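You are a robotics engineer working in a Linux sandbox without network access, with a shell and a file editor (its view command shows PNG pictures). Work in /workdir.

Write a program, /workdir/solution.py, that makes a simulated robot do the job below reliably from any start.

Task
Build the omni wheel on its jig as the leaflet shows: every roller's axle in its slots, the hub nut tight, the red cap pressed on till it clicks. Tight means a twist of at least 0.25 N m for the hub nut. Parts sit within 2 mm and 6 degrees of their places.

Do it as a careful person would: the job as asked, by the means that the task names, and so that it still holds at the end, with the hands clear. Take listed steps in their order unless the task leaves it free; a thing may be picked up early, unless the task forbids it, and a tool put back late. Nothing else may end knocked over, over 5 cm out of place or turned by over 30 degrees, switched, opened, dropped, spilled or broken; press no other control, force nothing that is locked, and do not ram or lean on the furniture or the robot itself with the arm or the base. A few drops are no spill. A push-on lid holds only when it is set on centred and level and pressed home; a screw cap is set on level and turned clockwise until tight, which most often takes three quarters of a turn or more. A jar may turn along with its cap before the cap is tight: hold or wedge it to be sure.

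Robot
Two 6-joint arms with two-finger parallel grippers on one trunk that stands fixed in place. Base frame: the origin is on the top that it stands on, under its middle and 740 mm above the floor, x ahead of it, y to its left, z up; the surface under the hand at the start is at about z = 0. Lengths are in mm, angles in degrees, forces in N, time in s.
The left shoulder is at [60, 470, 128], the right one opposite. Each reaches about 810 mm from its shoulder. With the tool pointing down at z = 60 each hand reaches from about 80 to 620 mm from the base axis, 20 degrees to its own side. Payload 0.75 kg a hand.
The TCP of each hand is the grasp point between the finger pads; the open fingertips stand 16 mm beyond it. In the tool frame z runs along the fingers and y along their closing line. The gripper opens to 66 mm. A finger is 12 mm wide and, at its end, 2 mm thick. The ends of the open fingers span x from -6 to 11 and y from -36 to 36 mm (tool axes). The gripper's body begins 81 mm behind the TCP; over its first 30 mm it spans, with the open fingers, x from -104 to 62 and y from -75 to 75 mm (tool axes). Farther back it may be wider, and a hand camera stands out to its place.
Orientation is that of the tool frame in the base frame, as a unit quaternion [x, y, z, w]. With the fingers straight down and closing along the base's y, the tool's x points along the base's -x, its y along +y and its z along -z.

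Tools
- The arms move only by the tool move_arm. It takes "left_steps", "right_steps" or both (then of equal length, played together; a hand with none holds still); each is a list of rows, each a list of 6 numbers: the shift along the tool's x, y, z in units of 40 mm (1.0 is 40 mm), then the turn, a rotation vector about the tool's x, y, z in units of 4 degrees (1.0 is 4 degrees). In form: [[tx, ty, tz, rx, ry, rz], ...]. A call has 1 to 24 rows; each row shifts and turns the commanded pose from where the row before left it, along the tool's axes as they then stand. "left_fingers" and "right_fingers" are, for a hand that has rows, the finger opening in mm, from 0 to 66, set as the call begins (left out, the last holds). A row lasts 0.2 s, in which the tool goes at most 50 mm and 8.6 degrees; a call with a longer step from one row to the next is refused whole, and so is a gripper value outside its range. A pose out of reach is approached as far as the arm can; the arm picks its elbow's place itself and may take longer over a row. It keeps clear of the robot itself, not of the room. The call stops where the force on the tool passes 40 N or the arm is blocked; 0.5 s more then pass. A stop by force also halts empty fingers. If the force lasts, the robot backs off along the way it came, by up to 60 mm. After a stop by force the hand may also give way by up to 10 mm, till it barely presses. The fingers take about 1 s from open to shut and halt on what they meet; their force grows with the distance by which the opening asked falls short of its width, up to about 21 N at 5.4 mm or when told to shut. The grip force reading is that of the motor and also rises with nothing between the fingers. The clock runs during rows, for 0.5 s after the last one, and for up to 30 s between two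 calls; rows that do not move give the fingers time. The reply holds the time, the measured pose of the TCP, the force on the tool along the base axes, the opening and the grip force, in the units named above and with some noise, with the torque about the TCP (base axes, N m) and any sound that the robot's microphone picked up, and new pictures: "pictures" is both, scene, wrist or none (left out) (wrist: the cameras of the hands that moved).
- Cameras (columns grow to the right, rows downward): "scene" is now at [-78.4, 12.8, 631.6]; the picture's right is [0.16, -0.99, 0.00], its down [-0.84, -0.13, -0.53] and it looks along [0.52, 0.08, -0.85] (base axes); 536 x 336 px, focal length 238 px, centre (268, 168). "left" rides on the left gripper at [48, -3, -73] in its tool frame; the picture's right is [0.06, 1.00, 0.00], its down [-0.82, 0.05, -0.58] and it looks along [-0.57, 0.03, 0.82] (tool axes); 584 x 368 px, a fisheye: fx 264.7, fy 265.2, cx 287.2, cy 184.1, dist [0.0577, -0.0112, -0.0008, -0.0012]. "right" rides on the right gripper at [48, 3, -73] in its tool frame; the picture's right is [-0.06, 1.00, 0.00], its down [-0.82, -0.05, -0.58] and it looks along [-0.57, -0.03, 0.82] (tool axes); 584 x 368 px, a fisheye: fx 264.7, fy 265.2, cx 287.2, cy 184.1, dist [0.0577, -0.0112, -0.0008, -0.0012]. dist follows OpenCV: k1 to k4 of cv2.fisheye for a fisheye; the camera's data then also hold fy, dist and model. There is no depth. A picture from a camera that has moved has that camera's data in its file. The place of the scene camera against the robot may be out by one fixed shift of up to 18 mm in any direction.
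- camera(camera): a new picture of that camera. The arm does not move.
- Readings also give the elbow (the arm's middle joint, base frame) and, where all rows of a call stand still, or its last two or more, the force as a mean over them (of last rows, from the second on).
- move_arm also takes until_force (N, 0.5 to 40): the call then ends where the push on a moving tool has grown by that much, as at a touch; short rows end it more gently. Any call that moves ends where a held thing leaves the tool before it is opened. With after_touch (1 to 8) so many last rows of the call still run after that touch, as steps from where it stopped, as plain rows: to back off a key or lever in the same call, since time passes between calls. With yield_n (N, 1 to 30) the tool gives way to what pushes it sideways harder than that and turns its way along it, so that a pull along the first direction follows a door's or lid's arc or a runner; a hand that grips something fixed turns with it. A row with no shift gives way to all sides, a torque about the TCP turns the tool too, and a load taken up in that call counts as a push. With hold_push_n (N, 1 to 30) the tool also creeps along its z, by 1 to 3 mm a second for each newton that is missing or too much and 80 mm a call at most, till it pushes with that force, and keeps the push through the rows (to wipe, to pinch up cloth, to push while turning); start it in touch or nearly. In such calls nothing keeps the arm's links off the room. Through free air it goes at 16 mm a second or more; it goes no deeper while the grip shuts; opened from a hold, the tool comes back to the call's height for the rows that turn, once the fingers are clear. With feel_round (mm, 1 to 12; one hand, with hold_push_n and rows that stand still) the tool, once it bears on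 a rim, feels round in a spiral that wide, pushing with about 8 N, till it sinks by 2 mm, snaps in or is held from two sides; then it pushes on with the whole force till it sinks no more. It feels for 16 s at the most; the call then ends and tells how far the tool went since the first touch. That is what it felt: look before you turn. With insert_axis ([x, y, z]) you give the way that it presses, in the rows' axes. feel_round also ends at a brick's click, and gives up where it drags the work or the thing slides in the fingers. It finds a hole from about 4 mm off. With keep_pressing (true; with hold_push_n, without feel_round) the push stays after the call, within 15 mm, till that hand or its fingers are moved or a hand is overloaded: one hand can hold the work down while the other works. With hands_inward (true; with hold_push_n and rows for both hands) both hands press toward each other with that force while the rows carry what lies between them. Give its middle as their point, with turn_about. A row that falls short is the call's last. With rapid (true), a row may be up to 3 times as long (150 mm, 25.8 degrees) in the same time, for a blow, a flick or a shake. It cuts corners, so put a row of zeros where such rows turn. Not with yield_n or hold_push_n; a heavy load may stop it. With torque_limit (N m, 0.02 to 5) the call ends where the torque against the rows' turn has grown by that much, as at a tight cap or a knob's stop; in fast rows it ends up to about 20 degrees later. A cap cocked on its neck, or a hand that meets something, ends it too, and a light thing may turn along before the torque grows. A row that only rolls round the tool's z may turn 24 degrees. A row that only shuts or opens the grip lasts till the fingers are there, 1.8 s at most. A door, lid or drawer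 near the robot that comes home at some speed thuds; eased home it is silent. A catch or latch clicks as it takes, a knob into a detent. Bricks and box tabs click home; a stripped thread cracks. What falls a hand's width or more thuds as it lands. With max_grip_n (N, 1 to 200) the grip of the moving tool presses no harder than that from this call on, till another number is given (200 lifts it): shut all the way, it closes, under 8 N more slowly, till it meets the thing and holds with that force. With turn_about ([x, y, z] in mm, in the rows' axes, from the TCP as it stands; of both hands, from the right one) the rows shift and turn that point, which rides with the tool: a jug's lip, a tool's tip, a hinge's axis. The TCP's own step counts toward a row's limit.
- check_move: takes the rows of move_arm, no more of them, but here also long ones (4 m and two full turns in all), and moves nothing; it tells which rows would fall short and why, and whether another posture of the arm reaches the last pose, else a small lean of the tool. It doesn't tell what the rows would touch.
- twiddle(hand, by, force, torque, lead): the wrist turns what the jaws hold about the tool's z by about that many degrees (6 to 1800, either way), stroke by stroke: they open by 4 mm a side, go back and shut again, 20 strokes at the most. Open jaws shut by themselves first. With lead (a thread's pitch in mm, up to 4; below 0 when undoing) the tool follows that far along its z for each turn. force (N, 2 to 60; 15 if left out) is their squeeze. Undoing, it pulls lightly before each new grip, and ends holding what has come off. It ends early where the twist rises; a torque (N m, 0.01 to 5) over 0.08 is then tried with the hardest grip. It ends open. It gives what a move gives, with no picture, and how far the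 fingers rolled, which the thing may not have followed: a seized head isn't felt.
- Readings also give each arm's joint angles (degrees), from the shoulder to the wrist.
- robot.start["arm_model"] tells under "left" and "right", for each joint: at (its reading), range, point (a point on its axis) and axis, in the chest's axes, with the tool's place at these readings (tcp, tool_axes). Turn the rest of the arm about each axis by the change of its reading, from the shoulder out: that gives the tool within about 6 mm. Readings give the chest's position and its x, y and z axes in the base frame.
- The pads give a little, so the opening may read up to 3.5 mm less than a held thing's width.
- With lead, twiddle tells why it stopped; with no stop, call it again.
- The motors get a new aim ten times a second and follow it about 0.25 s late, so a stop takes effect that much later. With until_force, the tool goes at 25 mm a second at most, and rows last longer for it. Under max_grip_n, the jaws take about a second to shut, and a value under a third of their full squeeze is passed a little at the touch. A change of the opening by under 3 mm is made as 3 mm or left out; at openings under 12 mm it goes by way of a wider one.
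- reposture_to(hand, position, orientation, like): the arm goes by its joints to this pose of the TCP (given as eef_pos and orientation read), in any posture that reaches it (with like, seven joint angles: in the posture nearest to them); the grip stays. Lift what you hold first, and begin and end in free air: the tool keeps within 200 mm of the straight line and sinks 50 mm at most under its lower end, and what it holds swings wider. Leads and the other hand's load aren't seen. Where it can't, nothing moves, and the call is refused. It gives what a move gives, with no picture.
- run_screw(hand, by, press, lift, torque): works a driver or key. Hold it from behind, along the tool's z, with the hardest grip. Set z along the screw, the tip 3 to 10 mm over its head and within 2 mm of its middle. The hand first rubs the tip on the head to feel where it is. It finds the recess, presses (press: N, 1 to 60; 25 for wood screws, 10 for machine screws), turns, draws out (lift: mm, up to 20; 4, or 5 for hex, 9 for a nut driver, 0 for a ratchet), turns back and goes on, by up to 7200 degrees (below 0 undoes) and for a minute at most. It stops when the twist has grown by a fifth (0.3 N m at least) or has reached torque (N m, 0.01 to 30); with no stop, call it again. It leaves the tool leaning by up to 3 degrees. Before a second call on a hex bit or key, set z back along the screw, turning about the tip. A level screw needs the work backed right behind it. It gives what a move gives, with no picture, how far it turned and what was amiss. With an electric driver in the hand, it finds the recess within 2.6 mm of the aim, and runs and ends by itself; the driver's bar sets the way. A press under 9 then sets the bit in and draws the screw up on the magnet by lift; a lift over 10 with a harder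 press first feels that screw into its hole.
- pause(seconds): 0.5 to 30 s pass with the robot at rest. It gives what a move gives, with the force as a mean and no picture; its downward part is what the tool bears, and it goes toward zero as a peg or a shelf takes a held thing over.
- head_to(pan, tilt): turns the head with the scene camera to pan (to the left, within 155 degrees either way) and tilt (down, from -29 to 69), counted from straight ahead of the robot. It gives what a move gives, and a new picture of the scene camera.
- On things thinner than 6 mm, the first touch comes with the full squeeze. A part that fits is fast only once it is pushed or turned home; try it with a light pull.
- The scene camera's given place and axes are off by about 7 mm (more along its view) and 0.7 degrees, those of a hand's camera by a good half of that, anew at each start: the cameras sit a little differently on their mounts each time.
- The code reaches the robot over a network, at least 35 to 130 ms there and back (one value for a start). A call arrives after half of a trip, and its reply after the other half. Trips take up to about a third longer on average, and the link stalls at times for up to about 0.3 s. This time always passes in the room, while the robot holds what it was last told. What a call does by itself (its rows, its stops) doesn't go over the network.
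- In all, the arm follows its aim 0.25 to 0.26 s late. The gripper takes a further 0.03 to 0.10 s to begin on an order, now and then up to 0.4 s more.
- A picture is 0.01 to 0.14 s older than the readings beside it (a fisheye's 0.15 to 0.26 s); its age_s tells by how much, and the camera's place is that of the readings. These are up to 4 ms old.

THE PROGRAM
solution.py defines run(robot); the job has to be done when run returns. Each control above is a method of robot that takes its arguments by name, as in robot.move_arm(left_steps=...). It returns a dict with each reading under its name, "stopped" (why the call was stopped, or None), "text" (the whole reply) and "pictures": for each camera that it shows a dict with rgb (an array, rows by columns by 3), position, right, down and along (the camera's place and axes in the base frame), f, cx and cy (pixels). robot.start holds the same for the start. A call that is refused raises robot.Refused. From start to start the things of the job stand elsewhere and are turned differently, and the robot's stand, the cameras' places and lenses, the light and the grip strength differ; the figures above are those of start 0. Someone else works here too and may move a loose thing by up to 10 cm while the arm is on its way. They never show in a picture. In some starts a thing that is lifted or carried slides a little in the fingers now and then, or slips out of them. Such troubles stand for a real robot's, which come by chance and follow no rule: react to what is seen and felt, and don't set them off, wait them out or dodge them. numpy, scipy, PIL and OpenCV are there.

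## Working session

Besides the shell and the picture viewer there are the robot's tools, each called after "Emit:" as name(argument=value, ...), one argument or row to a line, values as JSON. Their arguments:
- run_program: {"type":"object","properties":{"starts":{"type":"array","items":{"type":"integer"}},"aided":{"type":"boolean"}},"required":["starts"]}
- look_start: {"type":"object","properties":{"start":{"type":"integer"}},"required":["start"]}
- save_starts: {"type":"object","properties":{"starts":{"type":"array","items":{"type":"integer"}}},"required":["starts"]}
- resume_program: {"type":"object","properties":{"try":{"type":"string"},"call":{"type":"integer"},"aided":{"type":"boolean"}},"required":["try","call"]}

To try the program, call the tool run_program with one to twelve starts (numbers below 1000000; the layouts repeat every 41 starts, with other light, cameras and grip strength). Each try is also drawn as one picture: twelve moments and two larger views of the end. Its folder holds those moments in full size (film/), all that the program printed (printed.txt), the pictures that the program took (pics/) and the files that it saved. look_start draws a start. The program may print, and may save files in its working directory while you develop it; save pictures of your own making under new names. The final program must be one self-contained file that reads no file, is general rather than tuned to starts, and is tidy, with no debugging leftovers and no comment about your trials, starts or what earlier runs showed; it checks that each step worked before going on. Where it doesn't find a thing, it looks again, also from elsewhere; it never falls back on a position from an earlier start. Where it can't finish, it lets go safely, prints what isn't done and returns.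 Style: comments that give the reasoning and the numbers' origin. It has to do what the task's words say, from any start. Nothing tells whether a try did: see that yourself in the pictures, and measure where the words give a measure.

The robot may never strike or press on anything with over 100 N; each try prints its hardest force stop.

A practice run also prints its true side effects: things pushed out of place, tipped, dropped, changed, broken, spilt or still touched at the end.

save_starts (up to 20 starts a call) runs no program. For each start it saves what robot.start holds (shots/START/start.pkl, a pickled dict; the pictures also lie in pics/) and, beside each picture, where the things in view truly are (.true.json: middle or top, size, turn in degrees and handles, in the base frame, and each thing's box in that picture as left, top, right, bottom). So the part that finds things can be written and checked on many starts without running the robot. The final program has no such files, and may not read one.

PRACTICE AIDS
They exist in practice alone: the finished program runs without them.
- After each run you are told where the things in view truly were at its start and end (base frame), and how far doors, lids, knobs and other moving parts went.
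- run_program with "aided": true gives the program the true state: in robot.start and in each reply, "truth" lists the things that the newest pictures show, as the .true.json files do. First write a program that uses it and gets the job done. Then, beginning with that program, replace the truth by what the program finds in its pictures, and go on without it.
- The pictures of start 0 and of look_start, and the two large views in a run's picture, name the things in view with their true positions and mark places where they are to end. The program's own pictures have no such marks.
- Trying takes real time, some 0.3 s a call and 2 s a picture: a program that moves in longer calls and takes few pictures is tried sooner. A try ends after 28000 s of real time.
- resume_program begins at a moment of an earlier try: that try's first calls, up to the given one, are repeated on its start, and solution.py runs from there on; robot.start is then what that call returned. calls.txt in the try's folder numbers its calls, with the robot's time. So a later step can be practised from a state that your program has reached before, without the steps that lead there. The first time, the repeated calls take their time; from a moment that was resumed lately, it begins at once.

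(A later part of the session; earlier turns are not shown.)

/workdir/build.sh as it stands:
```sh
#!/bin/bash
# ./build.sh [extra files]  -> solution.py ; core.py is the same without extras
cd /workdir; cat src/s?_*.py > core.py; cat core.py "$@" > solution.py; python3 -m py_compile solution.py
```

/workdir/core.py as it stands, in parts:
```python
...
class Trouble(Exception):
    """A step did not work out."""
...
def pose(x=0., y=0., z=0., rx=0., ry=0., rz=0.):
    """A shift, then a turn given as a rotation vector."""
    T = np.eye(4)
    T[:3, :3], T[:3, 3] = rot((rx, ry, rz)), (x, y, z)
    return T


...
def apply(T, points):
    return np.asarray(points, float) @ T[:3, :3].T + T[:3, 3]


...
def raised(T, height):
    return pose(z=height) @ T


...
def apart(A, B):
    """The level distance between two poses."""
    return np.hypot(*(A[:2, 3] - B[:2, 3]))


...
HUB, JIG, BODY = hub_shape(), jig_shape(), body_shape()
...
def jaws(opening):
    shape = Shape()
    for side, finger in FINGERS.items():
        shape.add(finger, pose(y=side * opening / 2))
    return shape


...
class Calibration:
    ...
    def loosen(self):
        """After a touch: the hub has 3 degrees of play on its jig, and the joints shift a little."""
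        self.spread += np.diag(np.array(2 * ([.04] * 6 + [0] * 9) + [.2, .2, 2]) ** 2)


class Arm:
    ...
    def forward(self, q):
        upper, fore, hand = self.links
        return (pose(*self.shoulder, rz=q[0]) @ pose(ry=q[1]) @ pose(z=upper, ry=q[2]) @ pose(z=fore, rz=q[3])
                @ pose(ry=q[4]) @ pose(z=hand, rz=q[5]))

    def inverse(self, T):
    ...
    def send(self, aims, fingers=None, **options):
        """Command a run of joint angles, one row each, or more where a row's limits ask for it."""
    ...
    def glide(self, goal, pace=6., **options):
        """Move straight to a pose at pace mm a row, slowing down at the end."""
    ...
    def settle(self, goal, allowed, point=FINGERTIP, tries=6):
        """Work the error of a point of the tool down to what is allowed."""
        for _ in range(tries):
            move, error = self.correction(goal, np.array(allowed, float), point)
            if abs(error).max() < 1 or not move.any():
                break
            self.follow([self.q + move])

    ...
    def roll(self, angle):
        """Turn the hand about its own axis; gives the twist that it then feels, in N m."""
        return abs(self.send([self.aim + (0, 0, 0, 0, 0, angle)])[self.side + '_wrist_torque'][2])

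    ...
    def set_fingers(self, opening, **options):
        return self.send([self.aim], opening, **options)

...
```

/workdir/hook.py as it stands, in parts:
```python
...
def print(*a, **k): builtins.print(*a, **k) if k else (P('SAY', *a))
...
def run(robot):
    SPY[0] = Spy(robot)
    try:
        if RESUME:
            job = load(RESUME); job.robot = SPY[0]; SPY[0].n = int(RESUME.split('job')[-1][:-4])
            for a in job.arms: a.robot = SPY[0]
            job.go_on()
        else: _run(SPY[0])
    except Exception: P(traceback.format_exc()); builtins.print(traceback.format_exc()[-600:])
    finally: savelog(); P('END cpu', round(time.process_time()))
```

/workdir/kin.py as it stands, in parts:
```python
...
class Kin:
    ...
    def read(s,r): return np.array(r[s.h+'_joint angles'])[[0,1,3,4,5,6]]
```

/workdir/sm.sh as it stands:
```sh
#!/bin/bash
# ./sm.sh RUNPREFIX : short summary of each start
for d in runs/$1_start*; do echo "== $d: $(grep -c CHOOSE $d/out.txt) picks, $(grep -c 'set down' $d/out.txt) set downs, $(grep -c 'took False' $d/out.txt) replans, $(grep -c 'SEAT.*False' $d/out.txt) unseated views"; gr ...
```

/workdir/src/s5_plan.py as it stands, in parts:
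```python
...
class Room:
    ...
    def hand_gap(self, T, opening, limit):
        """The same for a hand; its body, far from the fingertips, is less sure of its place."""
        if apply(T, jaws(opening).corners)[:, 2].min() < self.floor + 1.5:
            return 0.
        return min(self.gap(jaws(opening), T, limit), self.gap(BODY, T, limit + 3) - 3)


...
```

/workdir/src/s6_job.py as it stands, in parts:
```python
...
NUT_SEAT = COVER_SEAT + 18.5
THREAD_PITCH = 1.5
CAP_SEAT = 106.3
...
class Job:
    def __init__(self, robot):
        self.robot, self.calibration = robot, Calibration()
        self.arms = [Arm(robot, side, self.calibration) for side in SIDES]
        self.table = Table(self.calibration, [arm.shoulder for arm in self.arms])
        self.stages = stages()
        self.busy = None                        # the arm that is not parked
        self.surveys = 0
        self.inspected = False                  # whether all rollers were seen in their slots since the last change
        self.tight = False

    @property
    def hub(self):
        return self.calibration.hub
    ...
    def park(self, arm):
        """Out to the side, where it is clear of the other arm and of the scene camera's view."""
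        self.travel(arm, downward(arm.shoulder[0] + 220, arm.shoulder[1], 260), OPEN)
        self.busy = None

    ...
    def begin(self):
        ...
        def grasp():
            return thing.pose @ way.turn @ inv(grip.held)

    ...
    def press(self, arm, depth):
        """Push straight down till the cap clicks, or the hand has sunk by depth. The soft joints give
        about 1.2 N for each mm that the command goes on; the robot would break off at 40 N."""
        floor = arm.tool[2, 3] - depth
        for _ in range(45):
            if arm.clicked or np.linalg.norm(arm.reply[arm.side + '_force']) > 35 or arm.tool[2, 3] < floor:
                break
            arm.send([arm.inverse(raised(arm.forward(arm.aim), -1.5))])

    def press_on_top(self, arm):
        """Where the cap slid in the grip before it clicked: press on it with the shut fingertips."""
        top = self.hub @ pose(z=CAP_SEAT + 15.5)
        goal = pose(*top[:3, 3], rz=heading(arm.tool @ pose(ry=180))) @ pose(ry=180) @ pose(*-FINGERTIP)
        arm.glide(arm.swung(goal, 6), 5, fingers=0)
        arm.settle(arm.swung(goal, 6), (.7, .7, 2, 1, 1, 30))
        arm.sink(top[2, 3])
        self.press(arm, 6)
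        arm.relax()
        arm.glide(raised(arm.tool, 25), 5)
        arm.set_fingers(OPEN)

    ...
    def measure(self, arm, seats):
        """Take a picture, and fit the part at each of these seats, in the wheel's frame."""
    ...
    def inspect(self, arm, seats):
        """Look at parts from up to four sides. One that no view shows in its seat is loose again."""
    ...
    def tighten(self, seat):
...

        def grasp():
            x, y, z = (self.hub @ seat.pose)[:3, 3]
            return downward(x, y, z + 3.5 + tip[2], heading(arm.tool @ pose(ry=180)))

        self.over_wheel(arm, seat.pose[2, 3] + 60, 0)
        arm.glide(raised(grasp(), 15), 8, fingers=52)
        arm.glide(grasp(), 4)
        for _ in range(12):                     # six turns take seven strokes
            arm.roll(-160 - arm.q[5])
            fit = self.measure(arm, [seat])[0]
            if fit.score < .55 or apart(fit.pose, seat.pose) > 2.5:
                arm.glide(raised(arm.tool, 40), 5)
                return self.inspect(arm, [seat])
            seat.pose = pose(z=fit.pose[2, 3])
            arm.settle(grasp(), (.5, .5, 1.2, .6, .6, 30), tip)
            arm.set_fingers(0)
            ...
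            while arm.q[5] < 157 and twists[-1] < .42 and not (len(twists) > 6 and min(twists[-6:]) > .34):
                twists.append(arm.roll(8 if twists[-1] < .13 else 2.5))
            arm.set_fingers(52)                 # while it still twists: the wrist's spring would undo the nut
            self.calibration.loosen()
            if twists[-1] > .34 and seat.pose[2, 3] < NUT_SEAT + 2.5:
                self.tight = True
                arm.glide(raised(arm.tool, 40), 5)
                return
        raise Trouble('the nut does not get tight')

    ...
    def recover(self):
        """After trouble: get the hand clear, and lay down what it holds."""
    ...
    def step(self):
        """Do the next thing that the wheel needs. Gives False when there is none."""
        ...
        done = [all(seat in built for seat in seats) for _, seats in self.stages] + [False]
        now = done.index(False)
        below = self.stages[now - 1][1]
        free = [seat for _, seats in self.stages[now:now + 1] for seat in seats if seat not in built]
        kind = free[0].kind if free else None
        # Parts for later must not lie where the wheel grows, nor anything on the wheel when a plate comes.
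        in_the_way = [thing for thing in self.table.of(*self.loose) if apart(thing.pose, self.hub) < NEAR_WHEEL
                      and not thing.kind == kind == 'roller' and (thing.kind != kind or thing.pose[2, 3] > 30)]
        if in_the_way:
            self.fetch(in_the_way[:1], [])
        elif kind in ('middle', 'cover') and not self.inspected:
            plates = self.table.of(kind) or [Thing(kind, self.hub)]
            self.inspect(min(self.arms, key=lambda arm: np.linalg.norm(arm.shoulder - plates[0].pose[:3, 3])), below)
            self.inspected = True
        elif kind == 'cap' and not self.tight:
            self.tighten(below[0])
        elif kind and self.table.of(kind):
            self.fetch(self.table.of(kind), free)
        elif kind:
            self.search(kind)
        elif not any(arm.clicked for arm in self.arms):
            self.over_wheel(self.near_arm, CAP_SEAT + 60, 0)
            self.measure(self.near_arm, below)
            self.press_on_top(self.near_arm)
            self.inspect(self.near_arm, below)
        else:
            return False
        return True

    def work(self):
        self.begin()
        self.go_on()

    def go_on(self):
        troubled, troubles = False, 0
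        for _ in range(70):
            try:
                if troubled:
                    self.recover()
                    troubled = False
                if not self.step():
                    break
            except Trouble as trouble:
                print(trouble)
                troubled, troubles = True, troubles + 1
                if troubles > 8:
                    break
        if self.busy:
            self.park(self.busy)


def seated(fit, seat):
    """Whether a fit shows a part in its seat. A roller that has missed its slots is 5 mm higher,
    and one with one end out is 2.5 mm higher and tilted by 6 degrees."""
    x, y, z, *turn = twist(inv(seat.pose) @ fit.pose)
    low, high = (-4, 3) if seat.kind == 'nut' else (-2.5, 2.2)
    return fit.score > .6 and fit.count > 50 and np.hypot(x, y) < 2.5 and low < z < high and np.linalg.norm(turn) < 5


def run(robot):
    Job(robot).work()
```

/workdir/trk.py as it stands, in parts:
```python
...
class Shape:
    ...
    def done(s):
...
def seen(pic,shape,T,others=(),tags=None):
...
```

```bash
cd /workdir && python3 - <<'E'
s=open('src/s5_plan.py').read()
s=s.replace('''        if apply(T, jaws(opening).corners)[:, 2].min() < self.floor + 1.5:
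            return 0.
''','''        if min(apply(T, jaws(opening).corners)[:, 2].min() - 1.5, apply(T, BODY.corners)[:, 2].min() - 8) < self.floor:
            return 0.
''')
open('src/s5_plan.py','w').write(s)

s=open('src/s6_job.py').read()
s=s.replace('''        self.tight = False

    @property
    def hub''','''        self.tight = False                      # whether the nut has borne its twist
        self.clicked = False                    # whether the cap has been heard to click

    @property
    def hub''')
s=s.replace('''            arm.send([arm.inverse(raised(arm.forward(arm.aim), -1.5))])
''','''            arm.send([arm.inverse(raised(arm.forward(arm.aim), -1.5))])
        self.clicked = arm.clicked
''')
s=s.replace('''        top = self.hub @ pose(z=CAP_SEAT + 15.5)
''','''        arm.clicked = False
        top = self.hub @ pose(z=CAP_SEAT + 15.5)
''')
s=s.replace("elif not any(arm.clicked for arm in self.arms):","elif not self.clicked:")
s=s.replace('''            self.inspect(self.near_arm, below)
        else:''','''            self.inspect(self.near_arm, below)
            if not self.clicked:
                raise Trouble('the cap does not click')
        else:''')
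a=s.index("        for _ in range(12):                     # six turns"); b=s.index("        raise Trouble('the nut does not get tight')")
s=s[:a]+'''        drag = 0.                               # the wrist's own friction, which shows in the twist
        for _ in range(12):                     # six turns take seven or eight strokes
            drag = max(drag, arm.roll(-160 - arm.q[5]))
            fit = self.measure(arm, [seat])[0]
            if fit.score < .55 or apart(fit.pose, seat.pose) > 2.5:
                arm.glide(raised(arm.tool, 40), 5)
                return self.inspect(arm, [seat])
            seat.pose = pose(z=fit.pose[2, 3])
            arm.settle(grasp(), (.5, .5, 1.2, .6, .6, 30), tip)
            arm.set_fingers(0)
            # The nut's height is sure to about 1 mm; till there it runs freely. From its seat on the
            # twist grows by about 0.05 N m a degree. 0.4 leaves a good margin over the 0.25 asked
            # for; weak fingers slip before that, and then bear the same twist step after step.
            free = (seat.pose[2, 3] - NUT_SEAT - 1) / THREAD_PITCH * 360
            twists, firm = [arm.roll(np.clip(free, 0, 160 - arm.q[5])) - drag], False
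            while arm.q[5] < 157 and not firm:
                twists.append(arm.roll(6 if twists[-1] < .12 else 2.5) - drag)
                firm = twists[-1] > .4 or len(twists) > 8 and min(twists[-8:]) > .27
            arm.set_fingers(52)                 # while it still twists: the wrist's spring would undo the nut
            self.calibration.loosen()
            if firm and seat.pose[2, 3] < NUT_SEAT + 2.5:
                self.tight = True
                arm.glide(raised(arm.tool, 40), 5)
                return
'''+s[b:]
a=s.index("    def work(self):"); b=s.index("def seated(")
s=s[:a]+'''    def work(self):
        """Step on till the wheel is done. After trouble, tidy up and go on from what is seen."""
        troubled, setbacks, most = False, 0, 0
        for _ in range(120):                    # an untroubled job takes about 20 steps
            try:
                if troubled:
                    self.recover()
                troubled = False
                if setbacks > 8 or not self.step():
                    break
            except (Trouble, self.robot.Refused) as trouble:
                print(trouble)
                troubled, setbacks = True, setbacks + 1
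                if setbacks > 11:
                    break
            if len(self.table.built) > most:
                most, setbacks = len(self.table.built), 0

    def finish(self):
        """Get the hands clear, and tell what is not done."""
        try:
            if self.busy:
                self.park(self.busy)
        except (Trouble, self.robot.Refused) as trouble:
            print(trouble)
        undone = [name for name, seats in self.stages if not all(seat in self.table.built for seat in seats)]
        undone += ['tightening the nut'] * (not self.tight) + ['pressing the cap home'] * (not self.clicked)
        print('Not done: ' + ', '.join(undone) if undone else 'The wheel is built.')


'''+s[b:]
s=s.replace('''        if in_the_way:
            self.fetch''','''        if not self.surveys:
            self.begin()
        elif in_the_way:
            self.fetch''')
s=s.replace('''    Job(robot).work()''','''    job = Job(robot)
    job.work()
    job.finish()''')
open('src/s6_job.py','w').write(s)
s=open('hook.py').read()
s=s.replace("job.go_on()","job.work(); job.finish()")
open('hook.py','w').write(s)
E
./build.sh dbg.py hook.py
```

```text
(no output)
```

Emit:
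run_program(
  starts=[18,3,10,27,2,4],
  aided=true,
)

```text
start 18: the program ran to its end; ended at 775 s after 435 calls; force stops 5, the hardest at 52 N; side effects: none; picture: runs/025_start18/film.png
truly, at the start (base frame, mm): rubber roller middle [115.0, 26.0, 12.0], turned 94.0 degrees; rubber roller middle [422.0, 190.0, 12.0], turned -168.0 degrees; rubber roller middle [193.0, 40.0, 12.0], turned -92.0 degrees; rubber roller middle [191.0, 171.0, 12.0], turned -31.0 degrees; rubber roller middle [426.0, 60.0, 12.0], turned 24.0 degrees; rubber roller middle [267.0, -180.0, 12.0], turned -94.0 degrees; rubber roller middle [162.0, -41.0, 12.0], turned -167.0 degrees; rubber roller middle [259.0, -18.0, 12.0], turned -155.0 degrees; rubber roller middle [141.0, -133.0, 12.0], turned -51.0 degrees; rubber roller middle [323.0, -193.0, 12.0], turned 145.0 degrees; middle plate middle [382.0, 546.0, 18.0], turned 153.0 degrees; cover plate middle [261.0, -320.0, 9.0], turned -113.0 degrees; hub nut middle [433.0, -230.0, 6.0], turned 176.0 degrees; thread cap middle [364.0, 96.0, 7.0], turned -165.0 degrees; hub plate middle [298.0, 100.0, 66.0], turned -90.0 degrees; roller rack middle [340.0, -70.0, 10.0], turned -90.0 degrees
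truly, at the end (base frame, mm): rubber roller middle [115.0, 26.0, 12.0], turned 94.0 degrees; rubber roller middle [258.0, 71.0, 44.0], turned 124.0 degrees; rubber roller middle [351.0, 98.0, 44.0], turned -92.0 degrees; rubber roller middle [317.0, 148.0, 44.0], turned -20.0 degrees; rubber roller middle [314.0, 51.0, 44.0], turned 16.0 degrees; rubber roller middle [267.0, -180.0, 12.0], turned -94.0 degrees; rubber roller middle [129.0, 120.0, 12.0], turned -180.0 degrees; rubber roller middle [260.0, 131.0, 44.0], turned -128.0 degrees; rubber roller middle [183.0, 21.0, 12.0], turned -60.0 degrees; rubber roller middle [323.0, -193.0, 12.0], turned 145.0 degrees; middle plate middle [300.0, 100.0, 65.0], turned 50.0 degrees; cover plate middle [261.0, -320.0, 9.0], turned -113.0 degrees; hub nut middle [433.0, -230.0, 6.0], turned 176.0 degrees; roller rack middle [340.0, 270.0, 10.0], turned -90.0 degrees; hub plate middle [298.0, 100.0, 66.0], turned -92.0 degrees

start 3: the program ran to its end; ended at 757 s after 471 calls; force stops 0; side effects: none; picture: runs/025_start3/film.png
truly, at the start (base frame, mm): rubber roller middle [131.0, -4.0, 12.0], turned -180.0 degrees; rubber roller middle [192.0, 55.0, 12.0], turned 144.0 degrees; rubber roller middle [472.0, 238.0, 12.0], turned 60.0 degrees; rubber roller middle [331.0, 225.0, 12.0], turned 0.0 degrees; rubber roller middle [121.0, 122.0, 12.0], turned 98.0 degrees; rubber roller middle [366.0, -144.0, 12.0], turned 62.0 degrees; rubber roller middle [275.0, -227.0, 16.0], turned 32.0 degrees; rubber roller middle [368.0, -235.0, 12.0], turned -140.0 degrees; rubber roller middle [390.0, -416.0, 12.0], turned 132.0 degrees; rubber roller middle [367.0, 12.0, 12.0], turned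 -53.0 degrees; middle plate middle [174.0, 305.0, 18.0], turned -75.0 degrees; cover plate middle [237.0, -474.0, 9.0], turned 120.0 degrees; hub nut middle [139.0, -81.0, 6.0], turned -14.0 degrees; thread cap middle [406.0, 241.0, 7.0], turned -9.0 degrees; roller rack middle [290.0, 120.0, 10.0], turned -90.0 degrees; hub plate middle [248.0, -50.0, 66.0], turned -90.0 degrees
truly, at the end (base frame, mm): rubber roller middle [209.0, -21.0, 44.0], turned -127.0 degrees; rubber roller middle [301.0, -51.0, 44.0], turned 90.0 degrees; rubber roller middle [291.0, -20.0, 71.0], turned 126.0 degrees; rubber roller middle [235.0, -2.0, 71.0], turned 18.0 degrees; rubber roller middle [265.0, -2.0, 44.0], turned 162.0 degrees; rubber roller middle [265.0, -99.0, 44.0], turned 18.0 degrees; rubber roller middle [275.0, -227.0, 16.0], turned 32.0 degrees; rubber roller middle [199.0, -50.0, 71.0], turned -90.0 degrees; rubber roller middle [235.0, -99.0, 71.0], turned 162.0 degrees; rubber roller middle [209.0, -80.0, 44.0], turned -54.0 degrees; middle plate middle [250.0, -50.0, 65.0], turned -90.0 degrees; cover plate middle [237.0, -474.0, 9.0], turned 120.0 degrees; hub nut middle [137.0, -139.0, 6.0], turned -14.0 degrees; thread cap middle [406.0, 241.0, 7.0], turned -9.0 degrees; roller rack middle [196.0, -262.0, 10.0], turned -70.0 degrees; roller rack middle [290.0, 120.0, 10.0], turned -90.0 degrees

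start 10: the program ran to its end; ended at 1158 s after 791 calls; force stops 0; side effects: none; picture: runs/025_start10/film.png
truly, at the start (base frame, mm): rubber roller middle [411.0, 253.0, 12.0], turned 110.0 degrees; rubber roller middle [138.0, -18.0, 12.0], turned -72.0 degrees; rubber roller middle [191.0, 91.0, 12.0], turned -152.0 degrees; rubber roller middle [357.0, 175.0, 16.0], turned 171.0 degrees; rubber roller middle [104.0, 197.0, 12.0], turned -83.0 degrees; rubber roller middle [307.0, -224.0, 12.0], turned 12.0 degrees; rubber roller middle [193.0, -39.0, 12.0], turned 95.0 degrees; rubber roller middle [414.0, -14.0, 12.0], turned -54.0 degrees; rubber roller middle [48.0, -95.0, 12.0], turned -28.0 degrees; rubber roller middle [401.0, -83.0, 12.0], turned -28.0 degrees; middle plate middle [332.0, 379.0, 18.0], turned 110.0 degrees; cover plate middle [166.0, -306.0, 9.0], turned 176.0 degrees; hub nut middle [542.0, -325.0, 6.0], turned -91.0 degrees; thread cap middle [519.0, 343.0, 7.0], turned -144.0 degrees; roller rack middle [340.0, -170.0, 10.0], turned -90.0 degrees; roller rack middle [340.0, 170.0, 10.0], turned -90.0 degrees
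truly, at the end (base frame, mm): rubber roller middle [249.0, 2.0, 71.0], turned 88.0 degrees; rubber roller middle [318.0, 47.0, 44.0], turned -20.0 degrees; rubber roller middle [261.0, 32.0, 44.0], turned -128.0 degrees; rubber roller middle [286.0, 49.0, 71.0], turned -164.0 degrees; rubber roller middle [343.0, 27.0, 71.0], turned -56.0 degrees; rubber roller middle [340.0, -32.0, 71.0], turned 51.0 degrees; rubber roller middle [258.0, -29.0, 44.0], turned 124.0 degrees; rubber roller middle [351.0, -2.0, 44.0], turned -92.0 degrees; rubber roller middle [281.0, -48.0, 71.0], turned -20.0 degrees; rubber roller middle [315.0, -49.0, 44.0], turned 16.0 degrees; middle plate middle [300.0, 0.0, 65.0], turned 52.0 degrees; cover plate middle [298.0, -1.0, 83.0], turned 124.0 degrees; hub nut middle [300.0, 0.0, 98.0], turned -99.0 degrees; thread cap middle [300.0, 0.0, 113.0], turned 31.0 degrees; roller rack middle [340.0, 170.0, 10.0], turned -90.0 degrees; roller rack middle [340.0, -170.0, 10.0], turned -90.0 degrees

start 27: the program ran to its end; ended at 1705 s after 1090 calls; force stops 0; side effects: none; picture: runs/025_start27/film.png
truly, at the start (base frame, mm): rubber roller middle [284.0, 165.0, 12.0], turned -57.0 degrees; rubber roller middle [372.0, 168.0, 12.0], turned -70.0 degrees; rubber roller middle [533.0, 169.0, 12.0], turned 159.0 degrees; rubber roller middle [160.0, 146.0, 12.0], turned 128.0 degrees; rubber roller middle [152.0, -17.0, 12.0], turned 15.0 degrees; rubber roller middle [442.0, -184.0, 12.0], turned -56.0 degrees; rubber roller middle [136.0, -144.0, 12.0], turned -19.0 degrees; rubber roller middle [169.0, -255.0, 12.0], turned -19.0 degrees; rubber roller middle [332.0, -376.0, 12.0], turned -170.0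 degrees; rubber roller middle [536.0, -445.0, 12.0], turned -167.0 degrees; middle plate middle [208.0, 321.0, 18.0], turned -158.0 degrees; cover plate middle [250.0, -503.0, 9.0], turned -133.0 degrees; hub nut middle [396.0, -109.0, 6.0], turned 152.0 degrees; thread cap middle [381.0, 311.0, 7.0], turned -92.0 degrees; hub plate middle [298.0, -100.0, 66.0], turned -90.0 degrees; roller rack middle [340.0, -270.0, 10.0], turned -90.0 degrees
truly, at the end (base frame, mm): rubber roller middle [287.0, -51.0, 71.0], turned 16.0 degrees; rubber roller middle [249.0, -99.0, 71.0], turned -92.0 degrees; rubber roller middle [342.0, -71.0, 71.0], turned 124.0 degrees; rubber roller middle [340.0, -131.0, 71.0], turned 52.0 degrees; rubber roller middle [313.0, -149.0, 44.0], turned 16.0 degrees; rubber roller middle [258.0, -128.0, 44.0], turned -56.0 degrees; rubber roller middle [283.0, -148.0, 71.0], turned -20.0 degrees; rubber roller middle [260.0, -69.0, 44.0], turned -128.0 degrees; middle plate middle [300.0, -100.0, 65.0], turned 124.0 degrees; cover plate middle [302.0, -100.0, 83.0], turned -92.0 degrees; hub nut middle [300.0, -100.0, 98.0], turned 149.0 degrees; thread cap middle [300.0, -100.0, 113.0], turned 175.0 degrees; roller rack middle [340.0, -270.0, 10.0], turned -90.0 degrees; hub plate middle [298.0, -100.0, 66.0], turned -92.0 degrees

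start 2: the program ran to its end; ended at 403 s after 242 calls; force stops 0; side effects: none; picture: runs/025_start2/film.png
truly, at the start (base frame, mm): rubber roller middle [94.0, 86.0, 12.0], turned -177.0 degrees; rubber roller middle [128.0, 26.0, 12.0], turned 1.0 degrees; rubber roller middle [366.0, 378.0, 12.0], turned -12.0 degrees; rubber roller middle [432.0, 187.0, 12.0], turned 0.0 degrees; rubber roller middle [280.0, 360.0, 12.0], turned 147.0 degrees; rubber roller middle [421.0, 120.0, 12.0], turned -18.0 degrees; rubber roller middle [370.0, -12.0, 12.0], turned -124.0 degrees; rubber roller middle [201.0, 140.0, 12.0], turned -82.0 degrees; rubber roller middle [495.0, -175.0, 12.0], turned -5.0 degrees; rubber roller middle [433.0, 48.0, 12.0], turned 120.0 degrees; middle plate middle [241.0, 519.0, 18.0], turned 122.0 degrees; cover plate middle [332.0, -246.0, 9.0], turned 37.0 degrees; hub nut middle [575.0, -188.0, 6.0], turned 122.0 degrees; thread cap middle [181.0, 263.0, 7.0], turned -50.0 degrees; hub plate middle [298.0, 100.0, 66.0], turned -90.0 degrees; roller rack middle [340.0, 270.0, 10.0], turned -90.0 degrees
truly, at the end (base frame, mm): rubber roller middle [94.0, 86.0, 12.0], turned -177.0 degrees; rubber roller middle [128.0, 26.0, 12.0], turned 1.0 degrees; rubber roller middle [366.0, 378.0, 12.0], turned -12.0 degrees; rubber roller middle [315.0, 51.0, 44.0], turned 17.0 degrees; rubber roller middle [280.0, 360.0, 12.0], turned 147.0 degrees; rubber roller middle [316.0, 148.0, 44.0], turned -19.0 degrees; rubber roller middle [260.0, 131.0, 44.0], turned -127.0 degrees; rubber roller middle [259.0, 71.0, 44.0], turned -55.0 degrees; rubber roller middle [495.0, -175.0, 12.0], turned -5.0 degrees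; rubber roller middle [351.0, 100.0, 44.0], turned 90.0 degrees; middle plate middle [241.0, 519.0, 18.0], turned 122.0 degrees; cover plate middle [332.0, -246.0, 9.0], turned 37.0 degrees; hub nut middle [575.0, -188.0, 6.0], turned 122.0 degrees; thread cap middle [181.0, 263.0, 7.0], turned -50.0 degrees; roller rack middle [340.0, 270.0, 10.0], turned -90.0 degrees; hub plate middle [298.0, 100.0, 66.0], turned -91.0 degrees

start 4: the program ran to its end; ended at 937 s after 643 calls; force stops 0; side effects: none; picture: runs/025_start4/film.png
truly, at the start (base frame, mm): rubber roller middle [136.0, 23.0, 12.0], turned 95.0 degrees; rubber roller middle [283.0, 330.0, 12.0], turned -109.0 degrees; rubber roller middle [580.0, 386.0, 12.0], turned -108.0 degrees; rubber roller middle [147.0, 216.0, 12.0], turned 81.0 degrees; rubber roller middle [516.0, 337.0, 12.0], turned 10.0 degrees; rubber roller middle [193.0, -148.0, 12.0], turned -154.0 degrees; rubber roller middle [416.0, 68.0, 12.0], turned -73.0 degrees; rubber roller middle [419.0, -211.0, 12.0], turned 36.0 degrees; rubber roller middle [151.0, -71.0, 12.0], turned 6.0 degrees; rubber roller middle [191.0, 112.0, 12.0], turned 3.0 degrees; middle plate middle [275.0, 447.0, 18.0], turned 8.0 degrees; cover plate middle [190.0, -268.0, 9.0], turned 98.0 degrees; hub nut middle [427.0, -352.0, 6.0], turned -177.0 degrees; thread cap middle [359.0, 351.0, 7.0], turned 147.0 degrees; hub plate middle [298.0, 50.0, 66.0], turned -90.0 degrees; roller rack middle [340.0, -120.0, 10.0], turned -90.0 degrees
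truly, at the end (base frame, mm): rubber roller middle [257.0, 23.0, 44.0], turned 123.0 degrees; rubber roller middle [286.0, 98.0, 71.0], turned -165.0 degrees; rubber roller middle [282.0, 2.0, 71.0], turned 159.0 degrees; rubber roller middle [260.0, 82.0, 44.0], turned 51.0 degrees; rubber roller middle [343.0, 77.0, 71.0], turned -56.0 degrees; rubber roller middle [249.0, 51.0, 71.0], turned -92.0 degrees; rubber roller middle [351.0, 47.0, 44.0], turned -92.0 degrees; rubber roller middle [340.0, 19.0, 71.0], turned 51.0 degrees; rubber roller middle [313.0, 1.0, 44.0], turned 15.0 degrees; rubber roller middle [317.0, 98.0, 44.0], turned -21.0 degrees; middle plate middle [300.0, 50.0, 65.0], turned -21.0 degrees; cover plate middle [298.0, 51.0, 83.0], turned 52.0 degrees; hub nut middle [300.0, 50.0, 98.0], turned -145.0 degrees; thread cap middle [300.0, 50.0, 113.0], turned 104.0 degrees; roller rack middle [340.0, 220.0, 10.0], turned -90.0 degrees; roller rack middle [340.0, -120.0, 10.0], turned -90.0 degrees
```

```bash
cd /workdir; ./sm.sh 025
```

```text
== runs/025_start10: 15 picks, 1 set downs, 0 replans, 3 unseated views
[755 1114s]    pressed False [-3.0, 3.1, 36.8] ([301.0, -1.0, 114.0], 30.0, 2)
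[785 1144s]    pressed True [0.5, -1.6, 22.6] ([300.0, 0.0, 113.0], 31.0, 2)
[791 1158s] SAY The wheel is built.
[791 1158s] END cpu 68
== runs/025_start18: 12 picks, 5 set downs, 0 replans, 22 unseated views
[244 425s] SAY   [244] STOP stopped in row 3 (left hand): the held thing left the tool; the commanded pose is now the measured one
[244 425s] SAY the left arm was stopped: stopped in row 3 (left hand): the held thing left the tool; the commanded pose is now the measured one
[256 446s] SEARCH middle
[287 513s] SAY   [287] STOP stopped in row 5 (left hand): the force on the tool passed its limit at 40 N (the readings are from after the stop); the commanded pose is now
[287 513s] SAY the left arm was stopped: stopped in row 5 (left hand): the force on the tool passed its limit at 40 N (the readings are from after the stop); the commande
[302 543s] SAY a roller is not in its seat
[321 576s] SAY   [321] STOP stopped in row 11 (left hand): the force on the tool passed its limit at 40 N (the readings are from after the stop); the commanded pose is no
[321 576s] SAY the left arm was stopped: stopped in row 11 (left hand): the force on the tool passed its limit at 40 N (the readings are from after the stop); the command
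[353 627s] SAY   [353] STOP stopped in row 3 (left hand): the force on the tool passed its limit at 41 N (the readings are from after the stop); the commanded pose is now
[353 627s] SAY the left arm was stopped: stopped in row 3 (left hand): the force on the tool passed its limit at 41 N (the readings are from after the stop); the commande
[383 682s] SAY   [383] STOP stopped in row 18 (right hand): the force on the tool passed its limit at 44 N (the readings are from after the stop); the commanded pose is n
[383 682s] SAY the right arm was stopped: stopped in row 18 (right hand): the force on the tool passed its limit at 44 N (the readings are from after the stop); the comma
[406 719s] SAY   [406] STOP stopped in row 12 (right hand): the force on the tool passed its limit at 52 N (the readings are from after the stop); the commanded pose is n
[406 719s] SAY the right arm was stopped: stopped in row 12 (right hand): the force on the tool passed its limit at 52 N (the readings are from after the stop); the comma
[419 739s] PEEK cap [320.19  75.31   0.25  -0.22   0.33   0.  ]
[424 753s] SAY no cap can be reached
[428 759s] PEEK cap [320.19  75.31   0.25  -0.22   0.33   0.  ]
[430 763s] SAY no cap can be reached
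[435 775s] SAY Not done: the lower rollers, the middle plate, the upper rollers, the cover plate, the hub nut, the red cap, tightening the nut, pressing the cap home
[435 775s] END cpu 75
== runs/025_start2: 5 picks, 0 set downs, 0 replans, 0 unseated views
[187 317s] PEEK roller [259.41 104.24  12.65  -0.08   0.03 124.83]
[189 322s] SAY no roller can be reached
[193 328s] PEEK roller [259.41 104.24  12.65  -0.08   0.03 124.83]
[195 331s] SAY no roller can be reached
[199 337s] PEEK roller [259.41 104.24  12.65  -0.08   0.03 124.83]
[201 340s] SAY no roller can be reached
[205 345s] PEEK roller [259.41 104.24  12.65  -0.08   0.03 124.83]
[207 348s] SAY no roller can be reached
[211 354s] PEEK roller [259.41 104.24  12.65  -0.08   0.03 124.83]
[213 357s] SAY no roller can be reached
[217 362s] PEEK roller [259.41 104.24  12.65  -0.08   0.03 124.83]
[219 365s] SAY no roller can be reached
[223 371s] PEEK roller [259.41 104.24  12.65  -0.08   0.03 124.83]
[225 374s] SAY no roller can be reached
[229 380s] PEEK roller [259.41 104.24  12.65  -0.08   0.03 124.83]
[231 383s] SAY no roller can be reached
[235 388s] PEEK roller [259.41 104.24  12.65  -0.08   0.03 124.83]
[237 391s] SAY no roller can be reached
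[242 403s] SAY Not done: the middle plate, the upper rollers, the cover plate, the hub nut, the red cap, tightening the nut, pressing the cap home
[242 403s] END cpu 56
== runs/025_start27: 44 picks, 2 set downs, 28 replans, 2 unseated views
[443 744s] SEARCH nut
[456 764s] SEARCH nut
[468 786s] SEARCH nut
[480 804s] SEARCH nut
[492 825s] SEARCH nut
[504 847s] SEARCH nut
[516 866s] SEARCH nut
[529 888s] SEARCH nut
[541 910s] SEARCH nut
[553 929s] SEARCH nut
[565 951s] SEARCH nut
[577 972s] SEARCH nut
[589 991s] SEARCH nut
[602 1014s] SEARCH nut
[614 1035s] SEARCH nut
[626 1054s] SEARCH nut
[638 1075s] SEARCH nut
[650 1096s] SEARCH nut
[662 1116s] SEARCH nut
[675 1138s] SEARCH nut
[687 1160s] SEARCH nut
[699 1178s] SEARCH nut
[711 1200s] SEARCH nut
[723 1221s] SEARCH nut
[735 1240s] SEARCH nut
[748 1263s] SEARCH nut
[760 1284s] SEARCH nut
[772 1303s] SEARCH nut
[784 1324s] SEARCH nut
[1057 1664s]    pressed False [-0.8, -3.4, 34.9] ([300.0, -100.0, 114.0], 175.0, 1)
[1084 1692s]    pressed True [-1.5, -3.2, 26.1] ([300.0, -100.0, 113.0], 175.0, 1)
[1090 1705s] SAY The wheel is built.
[1090 1705s] END cpu 114
== runs/025_start3: 15 picks, 1 set downs, 4 replans, 0 unseated views
[401 642s] PEEK roller [ 279.2  -232.72   15.66    0.72   -2.83   34.72]
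[404 652s] SAY no roller can be reached
[412 664s] PEEK roller [ 277.26 -229.77   16.9    -0.05    0.17   32.37]
[414 668s] SAY no roller can be reached
[420 677s] PEEK roller [ 277.09 -229.74   16.85    0.1    -0.36   32.38]
[422 680s] SAY no roller can be reached
[426 686s] PEEK roller [ 278.03 -229.83   15.84    0.18   -0.61   32.36]
[428 688s] SAY no roller can be reached
[432 694s] PEEK roller [ 277.7  -229.85   15.82    0.54   -2.01   31.98]
[434 698s] SAY no roller can be reached
[438 703s] PEEK roller [ 278.03 -229.42   15.57    0.1    -0.36   32.36]
[440 707s] SAY no roller can be reached
[444 712s] PEEK roller [ 277.38 -229.71   16.5    -0.35    1.26   32.23]
[446 716s] SAY no roller can be reached
[454 728s] PEEK roller [ 277.12 -229.78   16.72   -0.02    0.06   32.4 ]
[456 732s] SAY no roller can be reached
[464 743s] PEEK roller [ 277.03 -229.86   16.89    0.02   -0.07   32.42]
[466 747s] SAY no roller can be reached
[471 757s] SAY Not done: the upper rollers, the cover plate, the hub nut, the red cap, tightening the nut, pressing the cap home
[471 757s] END cpu 74
== runs/025_start4: 14 picks, 0 set downs, 0 replans, 1 unseated views
[637 923s]    pressed True [-1.4, 3.2, 18.4] ([300.0, 50.0, 113.0], 104.0, 1)
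[643 936s] SAY The wheel is built.
[643 936s] END cpu 60
```

```bash
cd /workdir && sed -n '/CHOOSE middle/,/^\[353/p' runs/025_start18/out.txt | grep -v "   wheel\|settle" | cut -c1-200 | head -90
```

```text
[221 385s] CHOOSE middle left [380.13 547.41  -0.04  62.32] grip 1 cost 0.01 lean 0 of 1 cpu 0.0
[229 400s]    sink left 0.7 [1.4, 0.4, 1.1]
[232 404s]    held 38.0 0.88 581 [-0.46 -0.1  -0.52 -0.05  0.05 -0.22] 
[232 404s]  took True 38.0
[232 404s]  build [ 0.  0. 47.] cost 0.07 q [-57.24  31.29  77.37   0.71  70.49 -46.06]
[235 412s]    held 38.0 0.88 587 [-0.26 -0.26 -4.57 -0.15 -0.09 -0.76] d2
[237 415s]    held 38.0 0.89 587 [ 0.02  0.01 -0.04  0.05 -0.02  0.01] 
[241 421s]    sink left -0.5 [0.9, -1.7, -0.4]
[244 425s] SAY   [244] STOP stopped in row 3 (left hand): the held thing left the tool; the commanded pose is now the measured one
[244 425s] SAY the left arm was stopped: stopped in row 3 (left hand): the held thing left the tool; the commanded pose is now the measured one
[248 431s] INSPECT roller 5
[251 435s]   SEAT roller True 0.77 117 [-0.11  0.82  0.67 -0.    0.5   0.68] ([259.0, 70.0, 44.0], 127.0, 2)
[251 435s]   SEAT roller False 0.77 109 [  1.35   1.29   2.62   0.05 -10.52   1.79] ([316.0, 52.0, 44.0], 18.0, 24)
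[251 435s]   SEAT roller False 0.54 112 [-1.44  2.07  7.19 -0.03 -1.74 -3.43] ([351.0, 100.0, 44.0], -89.0, 0)
[251 435s]   SEAT roller True 0.72 93 [ 1.49 -0.16 -0.52 -0.01  2.87 -0.37] ([315.0, 149.0, 44.0], -18.0, 17)
[251 435s]   SEAT roller False 0.62 123 [ 0.12 -0.11  2.61 -0.   -2.27  2.32] ([259.0, 130.0, 44.0], -125.0, 0)
[251 435s]      d6
[254 442s]   SEAT roller True 0.67 98 [ 0.63  0.4  -1.61  0.   -0.97  1.03] ([316.0, 52.0, 44.0], 18.0, 24)
[254 442s]   SEAT roller True 0.63 101 [ 0.59 -0.22  0.23  0.01 -0.35  1.73] ([351.0, 100.0, 44.0], -89.0, 0)
[254 442s]   SEAT roller False 0.65 95 [-1.22  0.62  3.31  0.01 -6.45  1.17] ([259.0, 130.0, 44.0], -125.0, 0)
[254 442s]      d8
[256 446s]   SEAT roller True 0.78 117 [-0.5  -0.32  0.83 -0.    1.17  2.  ] ([259.0, 130.0, 44.0], -125.0, 0)
[256 446s] SEARCH middle
[260 453s]    spot +cap[375. 125.] 
[262 456s]    spot -cap[375. 125.] d10
[276 494s] CHOOSE middle left [296.72  99.45  47.2   36.2 ] grip 2 cost 0.01 lean 0 of 1 cpu 0.0
[283 507s]    sink left 0.7 [0.4, -0.4, 0.2]
[286 512s]    held 38.0 0.88 572 [ 0.35 -0.09 -0.01 -0.15 -0.18  0.05] 
[286 512s]  took True 38.0
[287 513s] SAY   [287] STOP stopped in row 5 (left hand): the force on the tool passed its limit at 40 N (the readings are from after the stop); the commanded pose is now the mea
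[287 513s] SAY the left arm was stopped: stopped in row 5 (left hand): the force on the tool passed its limit at 40 N (the readings are from after the stop); the commanded pose is now the measured one
[291 519s] INSPECT roller 5
[294 524s]   SEAT roller False 0.76 110 [-2.4  -0.31  4.24 -0.02 -3.74 -0.51] ([257.0, 72.0, 46.0], 126.0, 5)
[294 524s]   SEAT roller False 0.65 103 [-1.05  1.57  5.37  0.03 -7.41  1.83] ([313.0, 53.0, 52.0], 18.0, 13)
[294 524s]   SEAT roller False 0.6 128 [-0.53  3.67 10.96  0.02  1.76  0.71] ([349.0, 101.0, 52.0], -90.0, 13)
[294 524s]   SEAT roller False 0.57 101 [ 1.93 -1.06  0.74 -0.01 -1.87  3.38] ([313.0, 150.0, 46.0], -18.0, 21)
[294 524s]   SEAT roller False 0.58 120 [-0.08 -2.04  1.4   0.03 -2.07  2.88] ([257.0, 132.0, 42.0], -126.0, 44)
[294 524s]      d12
[297 532s]   SEAT roller False 0.59 90 [-2.8   0.54  2.51  0.01 -4.19 -0.43] ([257.0, 72.0, 46.0], 126.0, 5)
[297 532s]   SEAT roller False 0.62 128 [-2.76  0.57  3.16 -0.02 -2.19 -0.59] ([313.0, 53.0, 52.0], 18.0, 13)
[297 532s]   SEAT roller False 0.64 131 [1.24 1.22 9.14 0.03 3.79 4.98] ([349.0, 101.0, 52.0], -90.0, 13)
[297 532s]   SEAT roller False 0.72 139 [ 3.17 -1.    4.8  -0.    0.39 -0.83] ([313.0, 150.0, 46.0], -18.0, 21)
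[297 532s]   SEAT roller False 0.63 100 [-1.21 -0.78  5.34  0.03 -7.76  0.26] ([257.0, 132.0, 42.0], -126.0, 44)
[297 532s]      d14
[299 536s]   SEAT roller False 0.7 94 [-3.15  0.36  2.65  0.01 -6.58  1.3 ] ([257.0, 72.0, 46.0], 126.0, 5)
[299 536s]   SEAT roller False 0.65 117 [-1.78  3.14  8.79  0.   -0.7  -0.92] ([313.0, 53.0, 52.0], 18.0, 13)
[299 536s]   SEAT roller False 0.61 120 [ 1.37  2.02  7.59 -0.01  5.61 -0.7 ] ([349.0, 101.0, 52.0], -90.0, 13)
[299 536s]   SEAT roller False 0.7 109 [ 3.05 -0.65  2.33  0.    1.48  0.95] ([313.0, 150.0, 46.0], -18.0, 21)
[299 536s]   SEAT roller True 0.65 113 [-0.58 -1.86 -0.85 -0.02  1.07  1.47] ([257.0, 132.0, 42.0], -126.0, 44)
[299 536s]      d16
[302 543s]   SEAT roller False 0.72 128 [-3.2   0.04  2.86  0.05  9.4  -1.03] ([257.0, 72.0, 46.0], 126.0, 5)
[302 543s]   SEAT roller False 0.73 106 [-1.    2.28  5.4   0.01 -5.37  0.42] ([313.0, 53.0, 52.0], 18.0, 13)
[302 543s]   SEAT roller False 0.64 115 [  3.99   0.11   7.31   0.02 -11.47   2.1 ] ([349.0, 101.0, 52.0], -90.0, 13)
[302 543s]   SEAT roller False 0.61 121 [ 1.99 -0.11  2.52 -0.01  0.96  2.68] ([313.0, 150.0, 46.0], -18.0, 21)
[302 543s]      d18
[302 543s] SAY a roller is not in its seat
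[306 547s]    spot -roller[253.  71.] -roller[310.  52.] -roller[310. 150.] d19
[306 547s] CHOOSE roller left [157.11 -44.2   14.16  10.57] grip 0 cost 0.22 lean 2 of 5 cpu 0.5
[315 564s]    sink left 0.7 [-0.7, -1.1, 0.5]
[318 568s]    held 22.8 0.88 111 [ 0.04 -0.13  0.16  0.   -0.94 -0.11] 
[318 568s]  took True 22.8
[318 568s]  build [-15.88  48.88  44.8 ] cost 0.5 q [-59.38  49.84  54.21   1.84  84.66 -78.57]
[320 573s]    held 22.8 0.81 111 [-0.05 -0.01  0.06 -0.   -0.04  0.03] 
[321 576s] SAY   [321] STOP stopped in row 11 (left hand): the force on the tool passed its limit at 40 N (the readings are from after the stop); the commanded pose is now the me
[321 576s] SAY the left arm was stopped: stopped in row 11 (left hand): the force on the tool passed its limit at 40 N (the readings are from after the stop); the commanded pose is now the measured on
[324 580s]    held 22.8 0.85 111 [ 0.02  0.02 -0.01  0.    0.02 -0.12] 
[330 594s]    sink left 3.7 [0.0, 2.9, 0.3]
[334 598s]  set down [119.56 140.19  13.9   -0.     0.75   0.  ]
[334 598s] CHOOSE roller left [119.56 140.19  13.9    0.  ] grip 0 cost 0.03 lean 1 of 5 cpu 0.6
[341 609s]    sink left 0.1 [0.3, -0.4, -0.8]
[344 612s]    held 22.8 0.88 112 [-0.39 -0.12 -0.28 -0.   -0.62  0.32] 
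[344 612s]  took True 22.8
[344 612s]  build [-15.88  48.88  44.8 ] cost 0.64 q [-59.36  49.48  54.84   2.25  83.85 -78.43]
[346 617s]    held 22.8 0.74 112 [-0.09  0.03  0.22 -0.02 -0.04 -0.2 ] 
[348 621s]    held 22.8 0.75 113 [-0.11  0.05  0.26  0.   -3.5   0.12] d22
[353 627s] SAY   [353] STOP stopped in row 3 (left hand): the force on the tool passed its limit at 41 N (the readings are from after the stop); the commanded pose is now the mea
```

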